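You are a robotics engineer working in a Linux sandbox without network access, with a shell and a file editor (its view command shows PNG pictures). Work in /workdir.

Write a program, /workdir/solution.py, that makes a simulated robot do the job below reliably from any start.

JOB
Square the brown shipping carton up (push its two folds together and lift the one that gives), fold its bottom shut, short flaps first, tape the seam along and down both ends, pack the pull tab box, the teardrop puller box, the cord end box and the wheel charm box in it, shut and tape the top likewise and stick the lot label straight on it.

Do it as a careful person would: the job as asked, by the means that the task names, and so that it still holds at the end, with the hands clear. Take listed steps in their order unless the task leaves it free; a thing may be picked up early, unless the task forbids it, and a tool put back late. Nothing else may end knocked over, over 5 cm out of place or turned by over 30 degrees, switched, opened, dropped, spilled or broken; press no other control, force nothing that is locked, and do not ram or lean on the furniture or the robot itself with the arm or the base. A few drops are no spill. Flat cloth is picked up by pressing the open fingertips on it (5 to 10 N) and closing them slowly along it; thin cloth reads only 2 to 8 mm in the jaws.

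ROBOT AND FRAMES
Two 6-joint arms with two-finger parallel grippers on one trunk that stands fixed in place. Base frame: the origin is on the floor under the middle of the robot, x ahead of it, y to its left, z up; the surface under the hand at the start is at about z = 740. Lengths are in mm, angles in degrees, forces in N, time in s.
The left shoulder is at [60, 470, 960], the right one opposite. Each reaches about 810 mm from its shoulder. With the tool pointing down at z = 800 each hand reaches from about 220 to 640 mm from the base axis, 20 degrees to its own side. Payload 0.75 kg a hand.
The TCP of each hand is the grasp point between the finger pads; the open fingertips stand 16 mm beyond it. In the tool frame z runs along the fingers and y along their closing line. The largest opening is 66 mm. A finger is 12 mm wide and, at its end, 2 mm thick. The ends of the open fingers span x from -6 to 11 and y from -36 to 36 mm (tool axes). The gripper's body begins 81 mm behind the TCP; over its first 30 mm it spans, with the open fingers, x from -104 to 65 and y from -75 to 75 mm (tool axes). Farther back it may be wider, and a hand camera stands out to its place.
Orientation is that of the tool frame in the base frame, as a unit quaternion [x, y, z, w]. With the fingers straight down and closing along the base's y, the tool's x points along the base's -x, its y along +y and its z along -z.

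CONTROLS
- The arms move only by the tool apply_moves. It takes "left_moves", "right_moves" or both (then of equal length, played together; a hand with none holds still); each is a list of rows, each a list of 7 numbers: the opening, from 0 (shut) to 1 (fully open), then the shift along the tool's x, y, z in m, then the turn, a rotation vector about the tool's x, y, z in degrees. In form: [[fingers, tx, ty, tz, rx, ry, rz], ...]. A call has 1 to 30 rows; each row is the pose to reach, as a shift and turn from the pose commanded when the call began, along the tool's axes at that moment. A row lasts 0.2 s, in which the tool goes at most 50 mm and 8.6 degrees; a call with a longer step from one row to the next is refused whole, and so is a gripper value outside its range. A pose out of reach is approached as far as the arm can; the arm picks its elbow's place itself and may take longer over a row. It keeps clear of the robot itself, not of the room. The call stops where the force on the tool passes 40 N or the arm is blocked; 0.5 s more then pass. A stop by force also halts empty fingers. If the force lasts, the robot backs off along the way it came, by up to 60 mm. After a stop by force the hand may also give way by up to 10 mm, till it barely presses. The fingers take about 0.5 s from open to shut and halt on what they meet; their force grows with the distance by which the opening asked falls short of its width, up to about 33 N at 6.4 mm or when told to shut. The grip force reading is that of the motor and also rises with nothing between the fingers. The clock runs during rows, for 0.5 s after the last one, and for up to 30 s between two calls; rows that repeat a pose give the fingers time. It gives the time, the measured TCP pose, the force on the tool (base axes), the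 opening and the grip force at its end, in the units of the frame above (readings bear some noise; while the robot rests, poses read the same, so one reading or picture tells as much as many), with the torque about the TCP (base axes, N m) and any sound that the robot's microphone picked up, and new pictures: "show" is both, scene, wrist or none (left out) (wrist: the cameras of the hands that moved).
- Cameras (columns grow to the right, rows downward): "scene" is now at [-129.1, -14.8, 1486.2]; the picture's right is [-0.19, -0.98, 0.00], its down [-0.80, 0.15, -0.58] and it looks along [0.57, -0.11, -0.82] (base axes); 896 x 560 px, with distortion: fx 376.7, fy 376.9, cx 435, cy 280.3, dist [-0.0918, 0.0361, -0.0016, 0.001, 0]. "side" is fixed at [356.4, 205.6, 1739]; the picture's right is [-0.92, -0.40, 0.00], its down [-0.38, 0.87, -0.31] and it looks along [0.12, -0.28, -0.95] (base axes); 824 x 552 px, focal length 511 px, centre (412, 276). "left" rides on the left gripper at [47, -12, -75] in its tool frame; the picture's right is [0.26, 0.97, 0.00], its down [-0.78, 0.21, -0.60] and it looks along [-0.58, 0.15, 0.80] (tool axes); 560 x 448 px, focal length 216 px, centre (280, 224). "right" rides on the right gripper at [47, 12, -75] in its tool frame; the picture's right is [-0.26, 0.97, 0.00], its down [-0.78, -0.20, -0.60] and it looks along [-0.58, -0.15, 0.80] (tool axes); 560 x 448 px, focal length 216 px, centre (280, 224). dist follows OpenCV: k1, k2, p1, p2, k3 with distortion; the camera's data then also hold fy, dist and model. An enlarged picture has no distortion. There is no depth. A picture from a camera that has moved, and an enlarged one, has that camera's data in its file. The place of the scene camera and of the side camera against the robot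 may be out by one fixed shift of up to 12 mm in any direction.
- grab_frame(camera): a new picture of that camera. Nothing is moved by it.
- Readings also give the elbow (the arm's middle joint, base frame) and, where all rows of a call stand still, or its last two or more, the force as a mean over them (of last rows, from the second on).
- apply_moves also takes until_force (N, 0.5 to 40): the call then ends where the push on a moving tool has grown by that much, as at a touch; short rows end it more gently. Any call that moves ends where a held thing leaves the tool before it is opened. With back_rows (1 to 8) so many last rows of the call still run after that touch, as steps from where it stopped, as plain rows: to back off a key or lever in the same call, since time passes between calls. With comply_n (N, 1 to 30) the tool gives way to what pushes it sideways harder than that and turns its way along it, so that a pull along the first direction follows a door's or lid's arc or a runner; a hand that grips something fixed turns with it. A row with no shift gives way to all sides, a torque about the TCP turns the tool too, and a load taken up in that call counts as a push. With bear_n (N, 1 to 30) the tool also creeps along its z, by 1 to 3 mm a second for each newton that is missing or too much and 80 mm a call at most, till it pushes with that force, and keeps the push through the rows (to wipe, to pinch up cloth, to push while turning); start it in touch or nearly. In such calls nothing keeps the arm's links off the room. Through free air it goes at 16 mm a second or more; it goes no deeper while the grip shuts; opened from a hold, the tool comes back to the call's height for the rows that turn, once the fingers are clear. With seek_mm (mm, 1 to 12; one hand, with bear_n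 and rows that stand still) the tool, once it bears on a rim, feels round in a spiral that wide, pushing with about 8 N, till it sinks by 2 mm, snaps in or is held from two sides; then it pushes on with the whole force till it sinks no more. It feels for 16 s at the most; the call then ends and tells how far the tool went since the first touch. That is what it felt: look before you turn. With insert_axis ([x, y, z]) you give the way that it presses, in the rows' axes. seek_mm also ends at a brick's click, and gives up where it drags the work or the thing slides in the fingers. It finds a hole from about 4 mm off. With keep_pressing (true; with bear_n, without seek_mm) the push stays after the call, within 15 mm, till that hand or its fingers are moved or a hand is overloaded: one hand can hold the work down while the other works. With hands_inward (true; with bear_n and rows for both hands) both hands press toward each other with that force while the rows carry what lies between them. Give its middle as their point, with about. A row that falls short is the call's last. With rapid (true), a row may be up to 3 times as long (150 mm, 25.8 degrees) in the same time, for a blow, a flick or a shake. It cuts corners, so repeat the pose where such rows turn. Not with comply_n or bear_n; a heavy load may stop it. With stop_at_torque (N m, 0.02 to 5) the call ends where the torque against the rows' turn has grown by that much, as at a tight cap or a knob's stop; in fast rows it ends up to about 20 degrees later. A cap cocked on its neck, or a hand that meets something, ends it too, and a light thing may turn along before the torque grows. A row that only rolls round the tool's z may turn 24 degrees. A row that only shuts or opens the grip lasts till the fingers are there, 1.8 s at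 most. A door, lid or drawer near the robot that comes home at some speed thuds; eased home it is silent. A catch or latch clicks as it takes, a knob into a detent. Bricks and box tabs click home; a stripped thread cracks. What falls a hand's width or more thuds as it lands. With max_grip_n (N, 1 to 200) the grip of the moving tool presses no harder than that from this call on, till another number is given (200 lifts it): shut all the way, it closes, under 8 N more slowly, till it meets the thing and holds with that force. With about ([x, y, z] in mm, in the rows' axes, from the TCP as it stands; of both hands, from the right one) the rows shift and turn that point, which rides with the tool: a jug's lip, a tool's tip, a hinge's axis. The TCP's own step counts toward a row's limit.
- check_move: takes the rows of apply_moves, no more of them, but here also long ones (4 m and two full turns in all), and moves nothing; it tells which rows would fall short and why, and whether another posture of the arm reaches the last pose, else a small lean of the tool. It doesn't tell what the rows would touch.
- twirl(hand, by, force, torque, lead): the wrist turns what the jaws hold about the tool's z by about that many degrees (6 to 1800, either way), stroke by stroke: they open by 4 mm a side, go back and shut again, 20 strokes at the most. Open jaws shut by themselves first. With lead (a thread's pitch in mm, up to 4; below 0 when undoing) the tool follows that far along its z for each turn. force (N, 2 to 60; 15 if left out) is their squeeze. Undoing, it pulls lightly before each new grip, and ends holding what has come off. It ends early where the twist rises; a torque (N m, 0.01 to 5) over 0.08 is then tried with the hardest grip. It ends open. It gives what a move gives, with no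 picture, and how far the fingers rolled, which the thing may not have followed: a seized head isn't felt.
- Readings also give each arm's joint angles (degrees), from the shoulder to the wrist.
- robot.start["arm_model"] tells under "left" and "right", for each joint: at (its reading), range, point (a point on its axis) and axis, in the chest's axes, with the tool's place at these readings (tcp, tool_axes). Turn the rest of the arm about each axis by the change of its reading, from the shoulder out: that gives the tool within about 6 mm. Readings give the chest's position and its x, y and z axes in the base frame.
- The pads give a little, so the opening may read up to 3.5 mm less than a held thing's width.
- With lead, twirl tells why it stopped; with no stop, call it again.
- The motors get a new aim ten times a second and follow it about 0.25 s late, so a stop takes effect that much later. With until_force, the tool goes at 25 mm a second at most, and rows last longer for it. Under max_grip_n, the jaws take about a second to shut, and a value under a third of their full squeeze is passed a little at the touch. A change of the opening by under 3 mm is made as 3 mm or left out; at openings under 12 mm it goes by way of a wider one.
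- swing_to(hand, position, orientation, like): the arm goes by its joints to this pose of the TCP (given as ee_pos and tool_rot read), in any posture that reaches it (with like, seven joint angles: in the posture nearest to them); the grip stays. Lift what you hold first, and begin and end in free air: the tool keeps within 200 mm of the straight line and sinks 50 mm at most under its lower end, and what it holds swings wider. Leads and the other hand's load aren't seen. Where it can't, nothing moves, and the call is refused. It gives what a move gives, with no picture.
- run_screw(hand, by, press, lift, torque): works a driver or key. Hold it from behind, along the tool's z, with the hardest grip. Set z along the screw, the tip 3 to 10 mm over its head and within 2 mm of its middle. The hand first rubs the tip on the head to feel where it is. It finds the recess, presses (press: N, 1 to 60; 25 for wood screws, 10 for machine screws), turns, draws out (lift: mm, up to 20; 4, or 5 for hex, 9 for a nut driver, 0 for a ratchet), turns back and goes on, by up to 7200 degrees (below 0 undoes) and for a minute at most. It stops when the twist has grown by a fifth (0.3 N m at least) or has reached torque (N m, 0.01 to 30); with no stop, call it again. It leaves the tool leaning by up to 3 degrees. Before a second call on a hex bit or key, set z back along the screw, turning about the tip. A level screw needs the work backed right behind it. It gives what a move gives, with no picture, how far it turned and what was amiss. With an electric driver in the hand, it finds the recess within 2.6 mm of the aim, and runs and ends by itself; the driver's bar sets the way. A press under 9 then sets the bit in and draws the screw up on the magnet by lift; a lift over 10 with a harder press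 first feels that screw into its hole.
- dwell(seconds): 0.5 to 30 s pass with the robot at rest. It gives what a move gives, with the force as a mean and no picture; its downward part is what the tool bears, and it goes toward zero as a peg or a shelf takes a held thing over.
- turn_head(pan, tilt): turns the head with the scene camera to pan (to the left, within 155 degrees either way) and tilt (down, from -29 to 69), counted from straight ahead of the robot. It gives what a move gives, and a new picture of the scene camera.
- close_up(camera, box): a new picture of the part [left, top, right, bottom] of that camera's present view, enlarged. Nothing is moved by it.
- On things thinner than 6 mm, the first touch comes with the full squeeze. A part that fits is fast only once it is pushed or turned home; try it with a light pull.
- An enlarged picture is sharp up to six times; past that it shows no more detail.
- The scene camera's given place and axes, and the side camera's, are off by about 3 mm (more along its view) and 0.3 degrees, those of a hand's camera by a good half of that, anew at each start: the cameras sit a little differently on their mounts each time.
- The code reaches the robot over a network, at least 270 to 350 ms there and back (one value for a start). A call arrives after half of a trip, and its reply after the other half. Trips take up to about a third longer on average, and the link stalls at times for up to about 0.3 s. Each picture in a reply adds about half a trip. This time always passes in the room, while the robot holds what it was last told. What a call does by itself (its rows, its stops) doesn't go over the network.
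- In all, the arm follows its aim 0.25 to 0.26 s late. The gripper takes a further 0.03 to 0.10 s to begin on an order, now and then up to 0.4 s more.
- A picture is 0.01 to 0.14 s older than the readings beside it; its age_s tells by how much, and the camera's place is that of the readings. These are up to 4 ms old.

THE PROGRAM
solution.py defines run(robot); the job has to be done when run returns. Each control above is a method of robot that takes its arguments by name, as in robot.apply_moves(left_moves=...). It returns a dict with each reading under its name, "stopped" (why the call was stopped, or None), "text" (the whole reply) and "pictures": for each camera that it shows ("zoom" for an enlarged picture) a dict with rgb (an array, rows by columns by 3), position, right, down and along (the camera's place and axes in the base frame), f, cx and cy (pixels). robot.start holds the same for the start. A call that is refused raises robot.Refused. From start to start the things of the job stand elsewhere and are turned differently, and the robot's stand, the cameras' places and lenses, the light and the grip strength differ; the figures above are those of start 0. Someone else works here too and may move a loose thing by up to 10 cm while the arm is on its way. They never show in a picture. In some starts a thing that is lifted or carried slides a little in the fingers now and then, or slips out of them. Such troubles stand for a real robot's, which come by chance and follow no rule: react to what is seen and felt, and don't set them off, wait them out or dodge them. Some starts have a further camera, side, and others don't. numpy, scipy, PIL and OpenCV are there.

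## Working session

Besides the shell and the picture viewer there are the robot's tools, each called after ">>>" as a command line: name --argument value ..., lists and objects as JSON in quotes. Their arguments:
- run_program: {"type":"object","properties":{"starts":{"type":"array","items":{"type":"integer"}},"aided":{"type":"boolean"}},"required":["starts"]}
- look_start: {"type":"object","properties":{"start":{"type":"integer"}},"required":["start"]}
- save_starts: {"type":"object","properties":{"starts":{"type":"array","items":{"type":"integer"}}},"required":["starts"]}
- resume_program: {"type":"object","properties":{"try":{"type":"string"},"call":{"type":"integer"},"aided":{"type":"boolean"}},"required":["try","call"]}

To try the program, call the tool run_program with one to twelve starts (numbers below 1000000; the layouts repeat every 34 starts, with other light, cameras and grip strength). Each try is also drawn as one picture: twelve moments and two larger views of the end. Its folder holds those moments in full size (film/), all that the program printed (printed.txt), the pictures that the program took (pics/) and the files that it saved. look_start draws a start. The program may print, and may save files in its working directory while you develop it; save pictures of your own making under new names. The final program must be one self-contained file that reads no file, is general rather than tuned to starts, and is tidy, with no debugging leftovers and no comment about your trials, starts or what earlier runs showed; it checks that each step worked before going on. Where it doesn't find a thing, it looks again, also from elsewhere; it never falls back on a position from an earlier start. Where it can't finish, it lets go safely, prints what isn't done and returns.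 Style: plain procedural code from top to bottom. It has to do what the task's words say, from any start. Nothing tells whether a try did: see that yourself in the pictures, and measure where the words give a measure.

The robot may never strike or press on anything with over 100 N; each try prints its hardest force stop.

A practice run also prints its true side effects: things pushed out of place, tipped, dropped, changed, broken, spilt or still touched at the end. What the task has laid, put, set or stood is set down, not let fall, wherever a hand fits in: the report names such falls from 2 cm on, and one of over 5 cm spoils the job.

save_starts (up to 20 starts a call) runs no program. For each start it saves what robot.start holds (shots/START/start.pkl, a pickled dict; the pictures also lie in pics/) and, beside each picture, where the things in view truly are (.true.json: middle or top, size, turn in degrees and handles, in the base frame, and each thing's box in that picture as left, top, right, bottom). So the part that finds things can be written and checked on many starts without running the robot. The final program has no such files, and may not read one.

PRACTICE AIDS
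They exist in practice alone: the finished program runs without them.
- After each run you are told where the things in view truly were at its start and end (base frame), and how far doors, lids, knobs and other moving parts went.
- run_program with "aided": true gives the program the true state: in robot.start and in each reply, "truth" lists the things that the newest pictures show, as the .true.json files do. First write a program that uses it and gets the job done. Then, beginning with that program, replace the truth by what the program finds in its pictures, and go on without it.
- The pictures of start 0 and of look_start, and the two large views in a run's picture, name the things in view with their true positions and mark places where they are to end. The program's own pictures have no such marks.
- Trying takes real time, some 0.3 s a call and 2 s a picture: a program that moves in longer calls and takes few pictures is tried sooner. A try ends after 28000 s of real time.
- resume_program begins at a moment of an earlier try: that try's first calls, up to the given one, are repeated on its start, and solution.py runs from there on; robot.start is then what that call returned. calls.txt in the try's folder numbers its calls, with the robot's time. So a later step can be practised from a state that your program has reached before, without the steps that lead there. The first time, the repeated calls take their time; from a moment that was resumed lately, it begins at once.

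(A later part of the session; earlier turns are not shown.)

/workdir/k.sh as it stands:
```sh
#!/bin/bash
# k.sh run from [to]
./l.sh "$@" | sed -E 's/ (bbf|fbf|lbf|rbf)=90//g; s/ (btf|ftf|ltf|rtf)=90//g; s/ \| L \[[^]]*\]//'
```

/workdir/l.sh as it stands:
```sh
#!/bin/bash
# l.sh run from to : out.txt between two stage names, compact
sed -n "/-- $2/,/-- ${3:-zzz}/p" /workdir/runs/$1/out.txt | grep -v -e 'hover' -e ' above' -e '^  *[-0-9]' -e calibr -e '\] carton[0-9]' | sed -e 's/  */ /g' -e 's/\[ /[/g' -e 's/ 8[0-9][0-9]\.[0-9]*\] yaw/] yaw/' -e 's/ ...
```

>>> run_program --starts '[92,98,99,100,101,102,103,104,105,106,107,108]' --aided false

```text
start 92: the program ran to its end; ended at 1286 s after 620 calls; force stops 0; side effects: none; picture: runs/106_start92/film.png
truly, at the start (base frame, mm): pull tab box middle [345.0, 125.0, 757.0], turned -6.0 degrees; brown shipping carton inside top [441.0, -62.0, 818.0], turned -113.0 degrees; teardrop puller box middle [347.0, 278.0, 757.0], turned 17.0 degrees; cord end box middle [485.0, 189.0, 757.0], turned 7.0 degrees; wheel charm box middle [472.0, 304.0, 757.0], turned -127.0 degrees; lot label middle [600.0, 175.0, 815.0], turned -98.0 degrees; brown shipping carton back bottom flap middle [343.0, -183.0, 751.0], turned to 0.0 degrees (shut 90.0, open 0.0); brown shipping carton front bottom flap middle [401.0, -45.0, 742.0], turned to 0.0 degrees (shut 90.0, open 0.0); brown shipping carton left bottom flap middle [418.0, -14.0, 748.0], turned to 0.0 degrees (shut 90.0, open 0.0); brown shipping carton right bottom flap middle [333.0, -217.0, 744.0], turned to -0.0 degrees (shut 90.0, open 0.0); brown shipping carton back wall middle [420.0, -216.0, 751.0], turned to 178.0 degrees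 (shut 90.0, open 0.0); brown shipping carton left wall middle [491.0, -45.0, 748.0], turned to 2.0 degrees (shut 90.0, open 0.0); brown shipping carton back top flap middle [498.0, -248.0, 751.0], turned to 0.0 degrees (shut 90.0, open 0.0); label feeder middle [626.0, 171.0, 777.0], turned -98.0 degrees; brown shipping carton front top flap middle [555.0, -110.0, 742.0], turned to 0.0 degrees (shut 90.0, open 0.0); brown shipping carton left top flap middle [565.0, -76.0, 748.0], turned to 0.0 degrees (shut 90.0, open 0.0)
truly, at the end (base frame, mm): brown shipping carton middle [454.0, -68.0, 787.0], turned -70.0 degrees; pull tab box middle [359.0, -31.0, 764.0], turned 18.0 degrees; brown shipping carton inside top [382.0, -95.0, 748.0], turned -70.0 degrees; teardrop puller box middle [385.0, -94.0, 760.0], turned 17.0 degrees; cord end box middle [355.0, -29.0, 798.0], turned 16.0 degrees; wheel charm box middle [384.0, -93.0, 794.0], turned -164.0 degrees; lot label middle [414.0, -85.0, 835.0], turned -160.0 degrees; red tape gun middle [450.0, -476.0, 769.0], turned 3.0 degrees
truly, parts that move: brown shipping carton back bottom flap turns from 90 (shut) to 0 (open) degrees: 0 at the start, -8.7 to 90.3 on the way, 90 at the end; brown shipping carton front bottom flap turns from 90 (shut) to 0 (open) degrees: 0 at the start, -1.8 to 90.3 on the way, 90 at the end; brown shipping carton left bottom flap turns from 90 (shut) to 0 (open) degrees: 0 at the start, 0 to 91.4 on the way, 89.7 at the end; brown shipping carton right bottom flap turns from 90 (shut) to 0 (open) degrees: -0 at the start, -0.1 to 153.5 on the way, 89.7 at the end; brown shipping carton back wall turns from 90 (shut) to 0 (open) degrees: 178 at the start, 45 to 178 on the way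, 88.3 at the end; brown shipping carton left wall turns from 90 (shut) to 0 (open) degrees: 2 at the start, 2 to 135 on the way, 91.6 at the end; brown shipping carton back top flap turns from 90 (shut) to 0 (open) degrees: 0 at the start, -2 to 90.3 on the way, 90.1 at the end; brown shipping carton front top flap turns from 90 (shut) to 0 (open) degrees: 0 at the start, 0 to 90.3 on the way, 90.3 at the end

start 98: the program ran to its end; ended at 1408 s after 654 calls; force stops 1, the hardest at 40 N; side effects: none; picture: runs/106_start98/film.png
truly, at the start (base frame, mm): brown shipping carton middle [435.0, -147.0, 742.0], turned -108.0 degrees; pull tab box middle [347.0, 94.0, 757.0], turned -113.0 degrees; brown shipping carton inside top [397.0, -134.0, 818.0], turned -108.0 degrees; teardrop puller box middle [312.0, 238.0, 757.0], turned 115.0 degrees; cord end box middle [504.0, 85.0, 757.0], turned -108.0 degrees; wheel charm box middle [469.0, 199.0, 757.0], turned -174.0 degrees; lot label middle [599.0, 164.0, 815.0], turned -85.0 degrees; brown shipping carton left bottom flap middle [370.0, -89.0, 748.0], turned to 0.0 degrees (shut 90.0, open 0.0); brown shipping carton front bottom flap middle [355.0, -121.0, 742.0], turned to 0.0 degrees (shut 90.0, open 0.0); brown shipping carton back bottom flap middle [309.0, -263.0, 751.0], turned to 0.0 degrees (shut 90.0, open 0.0); brown shipping carton left wall middle [446.0, -113.0, 748.0], turned to 2.0 degrees (shut 90.0, open 0.0); label feeder middle [625.0, 167.0, 777.0], turned -85.0 degrees; brown shipping carton back wall middle [389.0, -289.0, 751.0], turned to 178.0 degrees (shut 90.0, open 0.0); brown shipping carton left top flap middle [522.0, -138.0, 748.0], turned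 to 0.0 degrees (shut 90.0, open 0.0); brown shipping carton front top flap middle [515.0, -172.0, 742.0], turned to 0.0 degrees (shut 90.0, open 0.0); brown shipping carton back top flap middle [469.0, -315.0, 751.0], turned to 0.0 degrees (shut 90.0, open 0.0)
truly, at the end (base frame, mm): brown shipping carton middle [452.0, -64.0, 787.0], turned -70.0 degrees; pull tab box middle [366.0, -35.0, 764.0], turned 17.0 degrees; brown shipping carton inside top [380.0, -90.0, 748.0], turned -70.0 degrees; teardrop puller box middle [384.0, -98.0, 760.0], turned -161.0 degrees; cord end box middle [359.0, -30.0, 798.0], turned 20.0 degrees; wheel charm box middle [381.0, -96.0, 794.0], turned -160.0 degrees; lot label middle [411.0, -84.0, 835.0], turned -160.0 degrees; red tape gun middle [472.0, -535.0, 769.0], turned -4.0 degrees
truly, parts that move: brown shipping carton left bottom flap turns from 90 (shut) to 0 (open) degrees: 0 at the start, 0 to 91.5 on the way, 89.7 at the end; brown shipping carton front bottom flap turns from 90 (shut) to 0 (open) degrees: 0 at the start, -1.5 to 90.4 on the way, 90 at the end; brown shipping carton back bottom flap turns from 90 (shut) to 0 (open) degrees: 0 at the start, -8.3 to 90.3 on the way, 90 at the end; brown shipping carton left wall turns from 90 (shut) to 0 (open) degrees: 2 at the start, 2 to 135 on the way, 88.4 at the end; brown shipping carton back wall turns from 90 (shut) to 0 (open) degrees: 178 at the start, 45 to 178 on the way, 91.6 at the end; brown shipping carton left top flap turns from 90 (shut) to 0 (open) degrees: 0 at the start, 0 to 91.9 on the way, 89.9 at the end; brown shipping carton front top flap turns from 90 (shut) to 0 (open) degrees: 0 at the start, 0 to 90.3 on the way, 90.3 at the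 end; brown shipping carton back top flap turns from 90 (shut) to 0 (open) degrees: 0 at the start, -2.2 to 90.3 on the way, 90.1 at the end

start 99: the program ran to its end; ended at 1490 s after 714 calls; force stops 0; side effects: none; picture: runs/106_start99/film.png
truly, at the start (base frame, mm): brown shipping carton middle [412.0, -223.0, 742.0], turned -83.0 degrees; pull tab box middle [300.0, -25.0, 757.0], turned -100.0 degrees; brown shipping carton inside top [373.0, -228.0, 818.0], turned -83.0 degrees; teardrop puller box middle [358.0, 130.0, 757.0], turned -71.0 degrees; cord end box middle [484.0, 3.0, 757.0], turned 174.0 degrees; wheel charm box middle [478.0, 149.0, 757.0], turned 11.0 degrees; lot label middle [604.0, 65.0, 815.0], turned -90.0 degrees; brown shipping carton left bottom flap middle [329.0, -198.0, 748.0], turned to 0.0 degrees (shut 90.0, open 0.0); brown shipping carton left wall middle [408.0, -188.0, 748.0], turned to 2.0 degrees (shut 90.0, open 0.0); brown shipping carton front bottom flap middle [329.0, -234.0, 742.0], turned to 0.0 degrees (shut 90.0, open 0.0); brown shipping carton left top flap middle [487.0, -178.0, 748.0], turned to 0.0 degrees (shut 90.0, open 0.0); brown shipping carton back bottom flap middle [348.0, -382.0, 751.0], turned to 0.0 degrees (shut 90.0, open 0.0); brown shipping carton front top flap middle [496.0, -213.0, 742.0], turned to 0.0 degrees (shut 90.0, open 0.0); brown shipping carton back wall middle [431.0, -372.0, 751.0], turned to 178.0 degrees (shut 90.0, open 0.0); brown shipping carton back top flap middle [514.0, -361.0, 751.0], turned to 0.0 degrees (shut 90.0, open 0.0)
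truly, at the end (base frame, mm): brown shipping carton middle [458.0, -120.0, 787.0], turned -84.0 degrees; pull tab box middle [381.0, -69.0, 764.0], turned 7.0 degrees; brown shipping carton inside top [382.0, -128.0, 748.0], turned -84.0 degrees; teardrop puller box middle [387.0, -134.0, 760.0], turned 7.0 degrees; cord end box middle [377.0, -66.0, 798.0], turned -173.0 degrees; wheel charm box middle [382.0, -133.0, 794.0], turned 8.0 degrees; lot label middle [415.0, -132.0, 835.0], turned -174.0 degrees; red tape gun middle [460.0, -587.0, 769.0], turned 11.0 degrees; brown shipping carton right top flap middle [388.0, -205.0, 829.0], turned to 89.9 degrees (shut 90.0, open 0.0); brown shipping carton right wall middle [394.0, -243.0, 787.0], turned to 87.5 degrees (shut 90.0, open 0.0)
truly, parts that move: brown shipping carton left bottom flap turns from 90 (shut) to 0 (open) degrees: 0 at the start, 0 to 90 on the way, 89.7 at the end; brown shipping carton left wall turns from 90 (shut) to 0 (open) degrees: 2 at the start, 2 to 135 on the way, 87.5 at the end; brown shipping carton front bottom flap turns from 90 (shut) to 0 (open) degrees: 0 at the start, -0.3 to 90.3 on the way, 90 at the end; brown shipping carton left top flap turns from 90 (shut) to 0 (open) degrees: 0 at the start, 0 to 90.3 on the way, 89.9 at the end; brown shipping carton back bottom flap turns from 90 (shut) to 0 (open) degrees: 0 at the start, -7.8 to 90.3 on the way, 90 at the end; brown shipping carton front top flap turns from 90 (shut) to 0 (open) degrees: 0 at the start, -1.2 to 90.3 on the way, 90.2 at the end; brown shipping carton back wall turns from 90 (shut) to 0 (open) degrees: 178 at the start, 45 to 178 on the way, 92.5 at the end; brown shipping carton back top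 flap turns from 90 (shut) to 0 (open) degrees: 0 at the start, -1.9 to 90.3 on the way, 90 at the end

start 100: the program ran to its end; ended at 1399 s after 706 calls; force stops 0; side effects: none; picture: runs/106_start100/film.png
truly, at the start (base frame, mm): brown shipping carton middle [436.0, -245.0, 742.0], turned -69.0 degrees; pull tab box middle [361.0, -3.0, 757.0], turned -96.0 degrees; brown shipping carton inside top [399.0, -260.0, 818.0], turned -69.0 degrees; teardrop puller box middle [321.0, 102.0, 757.0], turned 6.0 degrees; cord end box middle [487.0, 15.0, 757.0], turned 165.0 degrees; wheel charm box middle [456.0, 157.0, 757.0], turned -148.0 degrees; lot label middle [592.0, 46.0, 815.0], turned -84.0 degrees; brown shipping carton left bottom flap middle [349.0, -242.0, 748.0], turned to 0.0 degrees (shut 90.0, open 0.0); brown shipping carton left wall middle [423.0, -212.0, 748.0], turned to 2.0 degrees (shut 90.0, open 0.0); brown shipping carton front bottom flap middle [358.0, -276.0, 742.0], turned to 0.0 degrees (shut 90.0, open 0.0); brown shipping carton left top flap middle [498.0, -183.0, 748.0], turned to 0.0 degrees (shut 90.0, open 0.0); brown shipping carton front top flap middle [514.0, -214.0, 742.0], turned to 0.0 degrees (shut 90.0, open 0.0); brown shipping carton back bottom flap middle [413.0, -415.0, 751.0], turned to 0.0 degrees (shut 90.0, open 0.0); brown shipping carton back wall middle [491.0, -385.0, 751.0], turned to 178.0 degrees (shut 90.0, open 0.0); brown shipping carton back top flap middle [569.0, -354.0, 751.0], turned to 0.0 degrees (shut 90.0, open 0.0); label feeder middle [618.0, 49.0, 777.0], turned -84.0 degrees
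truly, at the end (base frame, mm): brown shipping carton middle [465.0, -141.0, 787.0], turned -85.0 degrees; pull tab box middle [389.0, -92.0, 764.0], turned 6.0 degrees; brown shipping carton inside top [388.0, -147.0, 748.0], turned -85.0 degrees; teardrop puller box middle [393.0, -157.0, 760.0], turned 5.0 degrees; cord end box middle [385.0, -86.0, 798.0], turned -177.0 degrees; wheel charm box middle [390.0, -154.0, 794.0], turned -175.0 degrees; lot label middle [363.0, 19.0, 740.0], turned 67.0 degrees; red tape gun middle [465.0, -632.0, 769.0], turned 23.0 degrees; brown shipping carton right top flap middle [394.0, -223.0, 829.0], turned to 89.9 degrees (shut 90.0, open 0.0); brown shipping carton right wall middle [398.0, -261.0, 787.0], turned to 88.3 degrees (shut 90.0, open 0.0); brown shipping carton back top flap middle [350.0, -155.0, 833.0], turned to 89.9 degrees (shut 90.0, open 0.0)
truly, parts that move: brown shipping carton left bottom flap turns from 90 (shut) to 0 (open) degrees: 0 at the start, 0 to 90 on the way, 89.7 at the end; brown shipping carton left wall turns from 90 (shut) to 0 (open) degrees: 2 at the start, 2 to 134.9 on the way, 88.3 at the end; brown shipping carton front bottom flap turns from 90 (shut) to 0 (open) degrees: 0 at the start, -1.5 to 90.3 on the way, 90 at the end; brown shipping carton left top flap turns from 90 (shut) to 0 (open) degrees: 0 at the start, 0 to 90 on the way, 89.9 at the end; brown shipping carton front top flap turns from 90 (shut) to 0 (open) degrees: 0 at the start, -1.4 to 90.3 on the way, 90.2 at the end; brown shipping carton back bottom flap turns from 90 (shut) to 0 (open) degrees: 0 at the start, -9.5 to 90.3 on the way, 90 at the end; brown shipping carton back wall turns from 90 (shut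) to 0 (open) degrees: 178 at the start, 45.1 to 178 on the way, 91.7 at the end; brown shipping carton back top flap turns from 90 (shut) to 0 (open) degrees: 0 at the start, -2.2 to 90.3 on the way, 89.9 at the end
TROUBLE the label was not found ['attempt:1736', 'label_carton:1680', 'take_label:1596', 'hover:904', 'find:894']

start 101: the program ran to its end; ended at 1972 s after 813 calls; force stops 1, the hardest at 40 N; side effects: none; picture: runs/106_start101/film.png
truly, at the start (base frame, mm): pull tab box middle [356.0, 87.0, 757.0], turned 104.0 degrees; brown shipping carton inside top [458.0, -188.0, 818.0], turned -94.0 degrees; teardrop puller box middle [341.0, 199.0, 757.0], turned 162.0 degrees; cord end box middle [495.0, 25.0, 757.0], turned -69.0 degrees; wheel charm box middle [509.0, 210.0, 757.0], turned 111.0 degrees; lot label middle [622.0, 102.0, 815.0], turned -94.0 degrees; brown shipping carton left bottom flap middle [421.0, -151.0, 748.0], turned to 0.0 degrees (shut 90.0, open 0.0); brown shipping carton front bottom flap middle [414.0, -185.0, 742.0], turned to 0.0 degrees (shut 90.0, open 0.0); brown shipping carton left wall middle [500.0, -156.0, 748.0], turned to 2.0 degrees (shut 90.0, open 0.0); brown shipping carton back bottom flap middle [404.0, -335.0, 751.0], turned to 0.0 degrees (shut 90.0, open 0.0); brown shipping carton right bottom flap middle [405.0, -370.0, 744.0], turned to -0.0 degrees (shut 90.0, open 0.0); brown shipping carton back wall middle [488.0, -341.0, 751.0], turned to 178.0 degrees (shut 90.0, open 0.0)
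truly, at the end (base frame, mm): brown shipping carton middle [461.0, -99.0, 787.0], turned -83.0 degrees; pull tab box middle [382.0, -45.0, 764.0], turned -174.0 degrees; brown shipping carton inside top [384.0, -109.0, 748.0], turned -83.0 degrees; teardrop puller box middle [390.0, -110.0, 760.0], turned -177.0 degrees; cord end box middle [379.0, -44.0, 798.0], turned 5.0 degrees; wheel charm box middle [384.0, -110.0, 794.0], turned -177.0 degrees; lot label middle [415.0, -106.0, 835.0], turned -173.0 degrees; red tape gun middle [485.0, -538.0, 769.0], turned 18.0 degrees; brown shipping carton right wall middle [397.0, -219.0, 787.0], turned to 90.7 degrees (shut 90.0, open 0.0); brown shipping carton right top flap middle [394.0, -181.0, 829.0], turned to 89.9 degrees (shut 90.0, open 0.0)
truly, parts that move: brown shipping carton left bottom flap turns from 90 (shut) to 0 (open) degrees: 0 at the start, -0.1 to 91.2 on the way, 89.7 at the end; brown shipping carton front bottom flap turns from 90 (shut) to 0 (open) degrees: 0 at the start, -1.5 to 90.3 on the way, 90 at the end; brown shipping carton left wall turns from 90 (shut) to 0 (open) degrees: 2 at the start, 2 to 135 on the way, 90.7 at the end; brown shipping carton back bottom flap turns from 90 (shut) to 0 (open) degrees: 0 at the start, -9 to 90.3 on the way, 90 at the end; brown shipping carton right bottom flap turns from 90 (shut) to 0 (open) degrees: -0 at the start, -0 to 148.9 on the way, 89.7 at the end; brown shipping carton back wall turns from 90 (shut) to 0 (open) degrees: 178 at the start, 45 to 178 on the way, 89.3 at the end; brown shipping carton back top flap turns from 90 (shut) to 0 (open) degrees: 0 at the start, -1.5 to 90.3 on the way, 90 at the end; brown shipping carton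 right wall turns from 90 (shut) to 0 (open) degrees: 2 at the start, 2 to 134.8 on the way, 90.7 at the end

start 102: the program ran to its end; ended at 447 s after 227 calls; force stops 0; side effects: none; picture: runs/106_start102/film.png
truly, at the start (base frame, mm): brown shipping carton middle [525.0, -171.0, 742.0], turned -94.0 degrees; pull tab box middle [416.0, 33.0, 757.0], turned -2.0 degrees; brown shipping carton inside top [486.0, -168.0, 818.0], turned -94.0 degrees; teardrop puller box middle [402.0, 156.0, 757.0], turned -176.0 degrees; cord end box middle [527.0, 40.0, 757.0], turned -67.0 degrees; wheel charm box middle [536.0, 160.0, 757.0], turned 7.0 degrees; lot label middle [645.0, 87.0, 815.0], turned -95.0 degrees; brown shipping carton left bottom flap middle [448.0, -130.0, 748.0], turned to 0.0 degrees (shut 90.0, open 0.0); brown shipping carton front bottom flap middle [442.0, -165.0, 742.0], turned to 0.0 degrees (shut 90.0, open 0.0); brown shipping carton left wall middle [528.0, -136.0, 748.0], turned to 2.0 degrees (shut 90.0, open 0.0); brown shipping carton back bottom flap middle [431.0, -314.0, 751.0], turned to 0.0 degrees (shut 90.0, open 0.0); brown shipping carton back wall middle [514.0, -320.0, 751.0], turned to 178.0 degrees (shut 90.0, open 0.0); brown shipping carton left top flap middle [608.0, -142.0, 748.0], turned to 0.0 degrees (shut 90.0, open 0.0); brown shipping carton front top flap middle [609.0, -177.0, 742.0], turned to 0.0 degrees (shut 90.0, open 0.0); label feeder middle [671.0, 84.0, 777.0], turned -95.0 degrees; brown shipping carton back top flap middle [598.0, -326.0, 751.0], turned to 0.0 degrees (shut 90.0, open 0.0)
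truly, at the end (base frame, mm): brown shipping carton middle [375.0, -251.0, 742.0], turned -76.0 degrees; pull tab box middle [489.0, 288.0, 757.0], turned -90.0 degrees; brown shipping carton inside top [337.0, -260.0, 818.0], turned -76.0 degrees; teardrop puller box middle [405.0, 291.0, 757.0], turned 89.0 degrees; cord end box middle [577.0, 292.0, 757.0], turned -90.0 degrees; wheel charm box middle [321.0, 292.0, 757.0], turned 90.0 degrees; lot label middle [645.0, 87.0, 815.0], turned -95.0 degrees; brown shipping carton back bottom flap middle [308.0, -323.0, 897.0], turned to -17.5 degrees (shut 90.0, open 0.0); brown shipping carton right bottom flap middle [330.0, -404.0, 813.0], turned to 0.0 degrees (shut 90.0, open 0.0); brown shipping carton back wall middle [388.0, -303.0, 885.0], turned to 111.1 degrees (shut 90.0, open 0.0); brown shipping carton right wall middle [408.0, -385.0, 813.0], turned to 68.9 degrees (shut 90.0, open 0.0); brown shipping carton back top flap middle [469.0, -283.0, 886.0], turned to -0.9 degrees (shut 90.0, open 0.0); red tape gun middle [477.0, -503.0, 769.0], turned 6.0 degrees; brown shipping carton front bottom flap middle [294.0, -271.0, 742.0], turned to 1.1 degrees (shut 90.0, open 0.0); brown shipping carton left bottom flap middle [277.0, -187.0, 815.0], turned to -1.1 degrees (shut 90.0, open 0.0); brown shipping carton left wall middle [355.0, -168.0, 814.0], turned to 68.9 degrees (shut 90.0, open 0.0)
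truly, parts that move: brown shipping carton left bottom flap turns from 90 (shut) to 0 (open) degrees: 0 at the start, -1.5 to 0 on the way, -1.1 at the end; brown shipping carton front bottom flap turns from 90 (shut) to 0 (open) degrees: 0 at the start, -0.1 to 1.2 on the way, 1.1 at the end; brown shipping carton left wall turns from 90 (shut) to 0 (open) degrees: 2 at the start, 2 to 135 on the way, 68.9 at the end; brown shipping carton back bottom flap turns from 90 (shut) to 0 (open) degrees: 0 at the start, -37.3 to 0.7 on the way, -17.5 at the end; brown shipping carton back wall turns from 90 (shut) to 0 (open) degrees: 178 at the start, 45 to 178 on the way, 111.1 at the end; brown shipping carton left top flap turns from 90 (shut) to 0 (open) degrees: 0 at the start, 0 to 5.9 on the way, 1.3 at the end; brown shipping carton front top flap turns from 90 (shut) to 0 (open) degrees: 0 at the start, 0 to 0.1 on the way, 0 at the end; brown shipping carton back top flap turns from 90 (shut) to 0 (open) degrees: 0 at the start, -2.6 to 0 on the way, -0.9 at the end
TROUBLE the carton does not look as it should ['attempt:1736', 'stand_carton_up:2229', 'see_carton:935', 'require:371']

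start 103: the program ran to its end; ended at 1353 s after 679 calls; force stops 0; side effects: none; picture: runs/106_start103/film.png
truly, at the start (base frame, mm): brown shipping carton middle [424.0, -117.0, 742.0], turned -65.0 degrees; pull tab box middle [371.0, 111.0, 757.0], turned 29.0 degrees; brown shipping carton inside top [388.0, -134.0, 818.0], turned -65.0 degrees; teardrop puller box middle [426.0, 251.0, 757.0], turned 34.0 degrees; cord end box middle [487.0, 95.0, 757.0], turned 179.0 degrees; wheel charm box middle [551.0, 195.0, 757.0], turned 112.0 degrees; lot label middle [654.0, 119.0, 815.0], turned -78.0 degrees; brown shipping carton left bottom flap middle [337.0, -119.0, 748.0], turned to 0.0 degrees (shut 90.0, open 0.0); brown shipping carton front bottom flap middle [348.0, -152.0, 742.0], turned to 0.0 degrees (shut 90.0, open 0.0); brown shipping carton left wall middle [409.0, -85.0, 748.0], turned to 2.0 degrees (shut 90.0, open 0.0); brown shipping carton left top flap middle [482.0, -51.0, 748.0], turned to 0.0 degrees (shut 90.0, open 0.0); brown shipping carton front top flap middle [500.0, -81.0, 742.0], turned to 0.0 degrees (shut 90.0, open 0.0); brown shipping carton back bottom flap middle [413.0, -288.0, 751.0], turned to 0.0 degrees (shut 90.0, open 0.0); brown shipping carton back wall middle [488.0, -252.0, 751.0], turned to 178.0 degrees (shut 90.0, open 0.0); brown shipping carton back top flap middle [564.0, -216.0, 751.0], turned to 0.0 degrees (shut 90.0, open 0.0); label feeder middle [679.0, 125.0, 777.0], turned -78.0 degrees
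truly, at the end (base frame, mm): brown shipping carton middle [460.0, -99.0, 787.0], turned -83.0 degrees; pull tab box middle [381.0, -42.0, 764.0], turned 9.0 degrees; brown shipping carton inside top [384.0, -108.0, 748.0], turned -83.0 degrees; teardrop puller box middle [385.0, -109.0, 760.0], turned 8.0 degrees; cord end box middle [376.0, -42.0, 798.0], turned -173.0 degrees; wheel charm box middle [386.0, -110.0, 794.0], turned -174.0 degrees; lot label middle [416.0, -110.0, 835.0], turned -173.0 degrees; red tape gun middle [496.0, -505.0, 769.0], turned 22.0 degrees; brown shipping carton right wall middle [397.0, -220.0, 787.0], turned to 89.0 degrees (shut 90.0, open 0.0); brown shipping carton right top flap middle [392.0, -182.0, 829.0], turned to 89.9 degrees (shut 90.0, open 0.0)
truly, parts that move: brown shipping carton left bottom flap turns from 90 (shut) to 0 (open) degrees: 0 at the start, 0 to 90.5 on the way, 89.7 at the end; brown shipping carton front bottom flap turns from 90 (shut) to 0 (open) degrees: 0 at the start, -0.5 to 90.3 on the way, 90 at the end; brown shipping carton left wall turns from 90 (shut) to 0 (open) degrees: 2 at the start, 2 to 134.2 on the way, 89 at the end; brown shipping carton left top flap turns from 90 (shut) to 0 (open) degrees: 0 at the start, 0 to 90 on the way, 89.9 at the end; brown shipping carton front top flap turns from 90 (shut) to 0 (open) degrees: 0 at the start, -1 to 90.3 on the way, 90.2 at the end; brown shipping carton back bottom flap turns from 90 (shut) to 0 (open) degrees: 0 at the start, -9.5 to 90.3 on the way, 90 at the end; brown shipping carton back wall turns from 90 (shut) to 0 (open) degrees: 178 at the start, 45 to 178 on the way, 91 at the end; brown shipping carton back top flap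 turns from 90 (shut) to 0 (open) degrees: 0 at the start, -2.7 to 90.3 on the way, 90 at the end

start 104: the program ran to its end; ended at 1403 s after 683 calls; force stops 0; side effects: none; picture: runs/106_start104/film.png
truly, at the start (base frame, mm): brown shipping carton middle [468.0, -109.0, 742.0], turned -87.0 degrees; pull tab box middle [315.0, 72.0, 757.0], turned -138.0 degrees; brown shipping carton inside top [428.0, -111.0, 818.0], turned -87.0 degrees; teardrop puller box middle [348.0, 219.0, 757.0], turned 128.0 degrees; cord end box middle [469.0, 131.0, 757.0], turned 65.0 degrees; wheel charm box middle [507.0, 257.0, 757.0], turned 115.0 degrees; lot label middle [592.0, 98.0, 815.0], turned -74.0 degrees; brown shipping carton left bottom flap middle [386.0, -78.0, 748.0], turned to 0.0 degrees (shut 90.0, open 0.0); brown shipping carton front bottom flap middle [384.0, -113.0, 742.0], turned to 0.0 degrees (shut 90.0, open 0.0); brown shipping carton left wall middle [466.0, -73.0, 748.0], turned to 2.0 degrees (shut 90.0, open 0.0); brown shipping carton back bottom flap middle [393.0, -263.0, 751.0], turned to 0.0 degrees (shut 90.0, open 0.0); brown shipping carton back wall middle [476.0, -258.0, 751.0], turned to 178.0 degrees (shut 90.0, open 0.0); brown shipping carton left top flap middle [546.0, -69.0, 748.0], turned to 0.0 degrees (shut 90.0, open 0.0); brown shipping carton front top flap middle [552.0, -104.0, 742.0], turned to 0.0 degrees (shut 90.0, open 0.0); label feeder middle [617.0, 105.0, 777.0], turned -74.0 degrees; brown shipping carton back top flap middle [560.0, -253.0, 751.0], turned to 0.0 degrees (shut 90.0, open 0.0)
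truly, at the end (base frame, mm): brown shipping carton middle [461.0, -99.0, 787.0], turned -82.0 degrees; pull tab box middle [381.0, -38.0, 764.0], turned 4.0 degrees; teardrop puller box middle [389.0, -105.0, 760.0], turned -176.0 degrees; cord end box middle [376.0, -37.0, 798.0], turned 4.0 degrees; wheel charm box middle [386.0, -106.0, 794.0], turned -176.0 degrees; lot label middle [415.0, -105.0, 835.0], turned -172.0 degrees; red tape gun middle [462.0, -450.0, 769.0], turned 17.0 degrees; brown shipping carton right wall middle [400.0, -218.0, 787.0], turned to 91.5 degrees (shut 90.0, open 0.0); brown shipping carton right top flap middle [396.0, -180.0, 829.0], turned to 89.9 degrees (shut 90.0, open 0.0)
truly, parts that move: brown shipping carton left bottom flap turns from 90 (shut) to 0 (open) degrees: 0 at the start, 0 to 90.1 on the way, 89.7 at the end; brown shipping carton front bottom flap turns from 90 (shut) to 0 (open) degrees: 0 at the start, -2.1 to 90.3 on the way, 90 at the end; brown shipping carton left wall turns from 90 (shut) to 0 (open) degrees: 2 at the start, 2 to 135 on the way, 91.5 at the end; brown shipping carton back bottom flap turns from 90 (shut) to 0 (open) degrees: 0 at the start, -8.9 to 90.3 on the way, 90 at the end; brown shipping carton back wall turns from 90 (shut) to 0 (open) degrees: 178 at the start, 45 to 178 on the way, 88.5 at the end; brown shipping carton left top flap turns from 90 (shut) to 0 (open) degrees: 0 at the start, 0 to 90 on the way, 89.9 at the end; brown shipping carton front top flap turns from 90 (shut) to 0 (open) degrees: 0 at the start, 0 to 90.3 on the way, 90.2 at the end; brown shipping carton back top flap turns from 90 (shut) to 0 (open) degrees: 0 at the start, -2.6 to 90.3 on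 the way, 90 at the end

start 105: the program ran to its end; ended at 1269 s after 620 calls; force stops 0; side effects: none; picture: runs/106_start105/film.png
truly, at the start (base frame, mm): brown shipping carton middle [470.0, -90.0, 742.0], turned -90.0 degrees; pull tab box middle [393.0, 129.0, 757.0], turned 162.0 degrees; brown shipping carton inside top [430.0, -90.0, 818.0], turned -90.0 degrees; teardrop puller box middle [397.0, 244.0, 757.0], turned -89.0 degrees; cord end box middle [537.0, 119.0, 757.0], turned -111.0 degrees; wheel charm box middle [540.0, 250.0, 757.0], turned 169.0 degrees; lot label middle [654.0, 165.0, 815.0], turned -90.0 degrees; brown shipping carton left bottom flap middle [390.0, -55.0, 748.0], turned to 0.0 degrees (shut 90.0, open 0.0); brown shipping carton front bottom flap middle [386.0, -90.0, 742.0], turned to 0.0 degrees (shut 90.0, open 0.0); brown shipping carton left wall middle [470.0, -55.0, 748.0], turned to 2.0 degrees (shut 90.0, open 0.0); brown shipping carton back bottom flap middle [386.0, -240.0, 751.0], turned to 0.0 degrees (shut 90.0, open 0.0); brown shipping carton back wall middle [470.0, -240.0, 751.0], turned to 178.0 degrees (shut 90.0, open 0.0); brown shipping carton left top flap middle [550.0, -55.0, 748.0], turned to 0.0 degrees (shut 90.0, open 0.0); brown shipping carton front top flap middle [554.0, -90.0, 742.0], turned to 0.0 degrees (shut 90.0, open 0.0); brown shipping carton back top flap middle [554.0, -240.0, 751.0], turned to 0.0 degrees (shut 90.0, open 0.0); label feeder middle [680.0, 165.0, 777.0], turned -90.0 degrees
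truly, at the end (base frame, mm): brown shipping carton middle [457.0, -65.0, 787.0], turned -69.0 degrees; pull tab box middle [362.0, -32.0, 764.0], turned -162.0 degrees; brown shipping carton inside top [385.0, -92.0, 748.0], turned -69.0 degrees; teardrop puller box middle [386.0, -92.0, 760.0], turned 16.0 degrees; cord end box middle [360.0, -30.0, 798.0], turned 15.0 degrees; wheel charm box middle [384.0, -94.0, 794.0], turned -164.0 degrees; lot label middle [413.0, -88.0, 835.0], turned -160.0 degrees; red tape gun middle [512.0, -484.0, 769.0], turned 11.0 degrees
truly, parts that move: brown shipping carton left bottom flap turns from 90 (shut) to 0 (open) degrees: 0 at the start, 0 to 90.4 on the way, 89.7 at the end; brown shipping carton front bottom flap turns from 90 (shut) to 0 (open) degrees: 0 at the start, -1.4 to 90.3 on the way, 90 at the end; brown shipping carton left wall turns from 90 (shut) to 0 (open) degrees: 2 at the start, 2 to 135 on the way, 91.3 at the end; brown shipping carton back bottom flap turns from 90 (shut) to 0 (open) degrees: 0 at the start, -9 to 90.3 on the way, 90 at the end; brown shipping carton back wall turns from 90 (shut) to 0 (open) degrees: 178 at the start, 45 to 178 on the way, 88.7 at the end; brown shipping carton left top flap turns from 90 (shut) to 0 (open) degrees: 0 at the start, 0 to 92.2 on the way, 90 at the end; brown shipping carton front top flap turns from 90 (shut) to 0 (open) degrees: 0 at the start, -0.2 to 90.3 on the way, 90.3 at the end; brown shipping carton back top flap turns from 90 (shut) to 0 (open) degrees: 0 at the start, -2.5 to 90.3 on the way, 90.1 at the end

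start 106: the program ran to its end; ended at 1333 s after 646 calls; force stops 1, the hardest at 40 N; side effects: none; picture: runs/106_start106/film.png
truly, at the start (base frame, mm): brown shipping carton middle [439.0, -120.0, 742.0], turned -90.0 degrees; pull tab box middle [327.0, 118.0, 757.0], turned 171.0 degrees; brown shipping carton inside top [399.0, -120.0, 818.0], turned -90.0 degrees; teardrop puller box middle [356.0, 240.0, 757.0], turned 120.0 degrees; cord end box middle [472.0, 71.0, 757.0], turned 19.0 degrees; wheel charm box middle [484.0, 258.0, 757.0], turned -24.0 degrees; lot label middle [587.0, 167.0, 815.0], turned -90.0 degrees; brown shipping carton left bottom flap middle [359.0, -84.0, 748.0], turned to 0.0 degrees (shut 90.0, open 0.0); brown shipping carton front bottom flap middle [355.0, -119.0, 742.0], turned to 0.0 degrees (shut 90.0, open 0.0); brown shipping carton left wall middle [439.0, -85.0, 748.0], turned to 2.0 degrees (shut 90.0, open 0.0); brown shipping carton back bottom flap middle [354.0, -269.0, 751.0], turned to 0.0 degrees (shut 90.0, open 0.0); brown shipping carton left top flap middle [519.0, -86.0, 748.0], turned to 0.0 degrees (shut 90.0, open 0.0); brown shipping carton back wall middle [437.0, -270.0, 751.0], turned to 178.0 degrees (shut 90.0, open 0.0); brown shipping carton front top flap middle [523.0, -121.0, 742.0], turned to 0.0 degrees (shut 90.0, open 0.0); brown shipping carton back top flap middle [521.0, -271.0, 751.0], turned to 0.0 degrees (shut 90.0, open 0.0); label feeder middle [613.0, 167.0, 777.0], turned -90.0 degrees
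truly, at the end (base frame, mm): brown shipping carton middle [451.0, -63.0, 787.0], turned -70.0 degrees; pull tab box middle [361.0, -26.0, 764.0], turned -160.0 degrees; brown shipping carton inside top [379.0, -89.0, 748.0], turned -70.0 degrees; teardrop puller box middle [385.0, -88.0, 760.0], turned -162.0 degrees; cord end box middle [355.0, -26.0, 798.0], turned 18.0 degrees; wheel charm box middle [381.0, -88.0, 794.0], turned -163.0 degrees; lot label middle [409.0, -82.0, 835.0], turned -161.0 degrees; red tape gun middle [440.0, -494.0, 769.0], turned 8.0 degrees
truly, parts that move: brown shipping carton left bottom flap turns from 90 (shut) to 0 (open) degrees: 0 at the start, 0 to 90.3 on the way, 89.7 at the end; brown shipping carton front bottom flap turns from 90 (shut) to 0 (open) degrees: 0 at the start, -1.6 to 90.3 on the way, 90 at the end; brown shipping carton left wall turns from 90 (shut) to 0 (open) degrees: 2 at the start, 2 to 135 on the way, 89.6 at the end; brown shipping carton back bottom flap turns from 90 (shut) to 0 (open) degrees: 0 at the start, -8.3 to 90.3 on the way, 90 at the end; brown shipping carton left top flap turns from 90 (shut) to 0 (open) degrees: 0 at the start, 0 to 90.2 on the way, 89.9 at the end; brown shipping carton back wall turns from 90 (shut) to 0 (open) degrees: 178 at the start, 45 to 178 on the way, 90.4 at the end; brown shipping carton front top flap turns from 90 (shut) to 0 (open) degrees: 0 at the start, -0.6 to 90.3 on the way, 90.2 at the end; brown shipping carton back top flap turns from 90 (shut) to 0 (open) degrees: 0 at the start, -2.9 to 90.3 on the way, 90 at the end

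start 107: the program ran to its end; ended at 1380 s after 712 calls; force stops 0; side effects: none; picture: runs/106_start107/film.png
truly, at the start (base frame, mm): brown shipping carton middle [339.0, -191.0, 742.0], turned -52.0 degrees; pull tab box middle [335.0, 48.0, 757.0], turned -3.0 degrees; brown shipping carton inside top [307.0, -215.0, 818.0], turned -52.0 degrees; teardrop puller box middle [306.0, 149.0, 757.0], turned -74.0 degrees; cord end box middle [457.0, 86.0, 757.0], turned 179.0 degrees; wheel charm box middle [434.0, 183.0, 757.0], turned -87.0 degrees; lot label middle [554.0, 115.0, 815.0], turned -90.0 degrees; brown shipping carton left wall middle [317.0, -163.0, 748.0], turned to 2.0 degrees (shut 90.0, open 0.0); brown shipping carton left top flap middle [381.0, -114.0, 748.0], turned to 0.0 degrees (shut 90.0, open 0.0); brown shipping carton left bottom flap middle [254.0, -212.0, 748.0], turned to 0.0 degrees (shut 90.0, open 0.0); brown shipping carton front top flap middle [405.0, -140.0, 742.0], turned to 0.0 degrees (shut 90.0, open 0.0); brown shipping carton front bottom flap middle [272.0, -242.0, 742.0], turned to 0.0 degrees (shut 90.0, open 0.0); brown shipping carton back wall middle [430.0, -310.0, 751.0], turned to 178.0 degrees (shut 90.0, open 0.0); brown shipping carton back top flap middle [497.0, -258.0, 751.0], turned to 0.0 degrees (shut 90.0, open 0.0); brown shipping carton back bottom flap middle [364.0, -361.0, 751.0], turned to 0.0 degrees (shut 90.0, open 0.0); label feeder middle [580.0, 115.0, 777.0], turned -90.0 degrees
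truly, at the end (base frame, mm): brown shipping carton middle [455.0, -64.0, 787.0], turned -68.0 degrees; pull tab box middle [366.0, -30.0, 764.0], turned 24.0 degrees; brown shipping carton inside top [384.0, -92.0, 748.0], turned -68.0 degrees; teardrop puller box middle [387.0, -92.0, 760.0], turned 24.0 degrees; cord end box middle [364.0, -29.0, 798.0], turned -157.0 degrees; wheel charm box middle [387.0, -93.0, 794.0], turned 23.0 degrees; lot label middle [413.0, -81.0, 835.0], turned -158.0 degrees; red tape gun middle [404.0, -576.0, 769.0], turned 24.0 degrees
truly, parts that move: brown shipping carton left wall turns from 90 (shut) to 0 (open) degrees: 2 at the start, 2 to 134.1 on the way, 88.7 at the end; brown shipping carton left top flap turns from 90 (shut) to 0 (open) degrees: 0 at the start, 0 to 90 on the way, 89.9 at the end; brown shipping carton left bottom flap turns from 90 (shut) to 0 (open) degrees: 0 at the start, 0 to 91.4 on the way, 89.7 at the end; brown shipping carton front top flap turns from 90 (shut) to 0 (open) degrees: 0 at the start, -0.4 to 90.3 on the way, 90.3 at the end; brown shipping carton front bottom flap turns from 90 (shut) to 0 (open) degrees: 0 at the start, -0.6 to 90.3 on the way, 90 at the end; brown shipping carton back wall turns from 90 (shut) to 0 (open) degrees: 178 at the start, 45.3 to 178 on the way, 91.3 at the end; brown shipping carton back top flap turns from 90 (shut) to 0 (open) degrees: 0 at the start, -2.5 to 90.3 on the way, 90 at the end; brown shipping carton back bottom flap turns from 90 (shut) to 0 (open) degrees: 0 at the start, -6.9 to 90.3 on the way, 90 at the end

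start 108: the program ran to its end; ended at 1005 s after 513 calls; force stops 1, the hardest at 40 N; side effects: none; picture: runs/106_start108/film.png
truly, at the start (base frame, mm): brown shipping carton middle [370.0, -240.0, 742.0], turned -90.0 degrees; pull tab box middle [265.0, -31.0, 757.0], turned 176.0 degrees; brown shipping carton inside top [330.0, -240.0, 818.0], turned -90.0 degrees; teardrop puller box middle [265.0, 91.0, 757.0], turned -38.0 degrees; cord end box middle [458.0, -63.0, 757.0], turned 121.0 degrees; wheel charm box middle [423.0, 71.0, 757.0], turned -21.0 degrees; lot label middle [554.0, 15.0, 815.0], turned -90.0 degrees; brown shipping carton front top flap middle [454.0, -240.0, 742.0], turned to 0.0 degrees (shut 90.0, open 0.0); brown shipping carton left top flap middle [450.0, -205.0, 748.0], turned to 0.0 degrees (shut 90.0, open 0.0); brown shipping carton back top flap middle [454.0, -390.0, 751.0], turned to 0.0 degrees (shut 90.0, open 0.0); brown shipping carton left wall middle [370.0, -205.0, 748.0], turned to 2.0 degrees (shut 90.0, open 0.0); brown shipping carton back wall middle [370.0, -390.0, 751.0], turned to 178.0 degrees (shut 90.0, open 0.0); brown shipping carton front bottom flap middle [286.0, -240.0, 742.0], turned to 0.0 degrees (shut 90.0, open 0.0); brown shipping carton left bottom flap middle [290.0, -205.0, 748.0], turned to 0.0 degrees (shut 90.0, open 0.0); brown shipping carton back bottom flap middle [286.0, -390.0, 751.0], turned to 0.0 degrees (shut 90.0, open 0.0); label feeder middle [580.0, 15.0, 777.0], turned -90.0 degrees
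truly, at the end (base frame, mm): brown shipping carton middle [455.0, -63.0, 787.0], turned -71.0 degrees; pull tab box middle [366.0, -31.0, 764.0], turned 23.0 degrees; brown shipping carton inside top [382.0, -88.0, 748.0], turned -71.0 degrees; teardrop puller box middle [207.0, 255.0, 757.0], turned 89.0 degrees; cord end box middle [548.0, 280.0, 757.0], turned 90.0 degrees; wheel charm box middle [375.0, 279.0, 757.0], turned -90.0 degrees; lot label middle [554.0, 15.0, 815.0], turned -90.0 degrees; brown shipping carton left top flap middle [347.0, 14.0, 867.0], turned to 1.4 degrees (shut 90.0, open 0.0); red tape gun middle [406.0, -637.0, 769.0], turned 11.0 degrees; brown shipping carton left wall middle [347.0, 15.0, 787.0], turned to 87.5 degrees (shut 90.0, open 0.0); brown shipping carton right top flap middle [420.0, -196.0, 867.0], turned to 1.4 degrees (shut 90.0, open 0.0); brown shipping carton left bottom flap middle [361.0, -21.0, 745.0], turned to 89.7 degrees (shut 90.0, open 0.0); brown shipping carton back top flap middle [311.0, -119.0, 871.0], turned to -0.7 degrees (shut 90.0, open 0.0); brown shipping carton front top flap middle [454.0, -63.0, 871.0], turned to 0.8 degrees (shut 90.0, open 0.0)
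truly, parts that move: brown shipping carton front top flap turns from 90 (shut) to 0 (open) degrees: 0 at the start, 0 to 2.5 on the way, 0.8 at the end; brown shipping carton left top flap turns from 90 (shut) to 0 (open) degrees: 0 at the start, 0 to 5.3 on the way, 1.4 at the end; brown shipping carton back top flap turns from 90 (shut) to 0 (open) degrees: 0 at the start, -0.8 to 5.7 on the way, -0.7 at the end; brown shipping carton left wall turns from 90 (shut) to 0 (open) degrees: 2 at the start, 2 to 133.9 on the way, 87.5 at the end; brown shipping carton back wall turns from 90 (shut) to 0 (open) degrees: 178 at the start, 45 to 178 on the way, 92.5 at the end; brown shipping carton front bottom flap turns from 90 (shut) to 0 (open) degrees: 0 at the start, -1.4 to 90.3 on the way, 90.1 at the end; brown shipping carton left bottom flap turns from 90 (shut) to 0 (open) degrees: 0 at the start, 0 to 90.6 on the way, 89.7 at the end; brown shipping carton back bottom flap turns from 90 (shut) to 0 (open) degrees: 0 at the start, -7.1 to 90.3 on the way, 90 at the end
TROUBLE a pose was out of reach ['attempt:1736', 'pack_box:1573', 'park_box:2059', 'take_box:1977', 'go:323', 'move:319']
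```

```bash
cd /workdir; grep -E "Trying|TROUBLE|held up|limit at|ALL DONE" runs/106*/out.txt | cut -c5-190; CUT=170 ./k.sh 106_start100 label | head -40; CUT=170 ./k.sh 106_start102 square | head -50
```

```text
/106_start100/out.txt:Trying again, as a pose was out of reach.
/106_start100/out.txt:Trying again, as the label was not found.
/106_start100/out.txt:TROUBLE Trouble('the label was not found') ['run:2306', 'attempt:2320', 'attempt:1736', 'label_carton:1680', 'take_label:1596', 'hover:904', 'find:894']
/106_start101/out.txt:   >> stopped in row 1 (left hand): the force on the tool passed its limit at 40 N (the readings are from after the stop); the commanded pose is now the measured on
/106_start101/out.txt:Trying again, as the lip of the carton was not felt.
/106_start101/out.txt:Trying again, as the lip of the carton was not felt.
/106_start101/out.txt:[1969] ALL DONE
/106_start102/out.txt:Trying again, as the carton does not stand where it should.
/106_start102/out.txt:Trying again, as the carton does not look as it should.
/106_start102/out.txt:TROUBLE Trouble('the carton does not look as it should') ['run:2277', 'attempt:2320', 'attempt:1736', 'stand_carton_up:2229', 'see_carton:935', 'require:371']
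/106_start103/out.txt:Trying again, as the teardrop puller box slipped out of the hand.
/106_start103/out.txt:[1351] ALL DONE
/106_start104/out.txt:Trying again, as the cord end box slipped out of the hand.
/106_start104/out.txt:[1400] ALL DONE
/106_start105/out.txt:[1266] ALL DONE
/106_start106/out.txt:   >> stopped in row 9 (right hand): the force on the tool passed its limit at 40 N (the readings are from after the stop); the commanded pose is now the measured o
/106_start106/out.txt:[1331] ALL DONE
/106_start107/out.txt:Trying again, as the teardrop puller box slipped out of the hand.
/106_start107/out.txt:[1378] ALL DONE
/106_start108/out.txt:Trying again, as there is no room to grip the teardrop puller box.
/106_start108/out.txt:Trying again, as a pose was out of reach.
/106_start108/out.txt:   >> stopped in row 1 (left hand): the force on the tool passed its limit at 40 N (the readings are from after the stop); the commanded pose is now the measured on
/106_start108/out.txt:The hands were held up, as stopped in row 1 (left hand): the force on the tool passed its limit at 40 N (the readings are from after the stop); the commanded pose i
/106_start108/out.txt:Trying again, as a pose was out of reach.
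/106_start108/out.txt:Trying again, as a pose was out of reach.
/106_start108/out.txt:TROUBLE Trouble('a pose was out of reach') ['run:2291', 'attempt:2320', 'attempt:1736', 'pack_box:1573', 'park_box:2059', 'take_box:1977', 'go:323', 'move:319', 'se
/106_start92/out.txt:[1283] ALL DONE
/106_start98/out.txt:   >> stopped in row 4 (left hand): the force on the tool passed its limit at 40 N (the readings are from after the stop); the commanded pose is now the measured one
/106_start98/out.txt:[1406] ALL DONE
/106_start99/out.txt:Trying again, as the carton does not look as it should.
/106_start99/out.txt:Trying again, as the label was not gripped.
/106_start99/out.txt:[1488] ALL DONE
[1168] -- label
[1168] label [410. -81.5 110.3] None
[1217] label grip 0.0
 >> left hand out of reach, approached as far as the arm can: row 4 (row 4: joint 6 at its end (1 is at the shoulder); short by 6.0 mm and 0.0 degrees)
Trying again, as a pose was out of reach.
[1273] label [415.3 -156.2 94.5] None
[1303] search label
Trying again, as the label was not found.
[1335] label [415. -152.2 94.7] None
[1366] search label
Stopped, as the label was not found. Not done: stick the label on.
[232] -- square
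[286] lip in 0 5.0
[288] lip 742.1 6.5 3.3
[312] seat -0.6
[323] seat -0.6
[328] seat -0.6
[340] seat -0.6
[350] off lip [-0.3 -0.1 0.1]
[367] -- stand
Trying again, as the carton does not stand where it should.
Trying again, as the carton does not look as it should.
TROUBLE Trouble('the carton does not look as it should') ['run:2277', 'attempt:2320', 'attempt:1736', 'stand_carton_up:2229', 'see_carton:935', 'require:371']
Stopped, as the carton does not look as it should. Not done: square the carton, shut its bottom, tape its bottom, pack the boxes, shut its top, tape its top, stick the la
```

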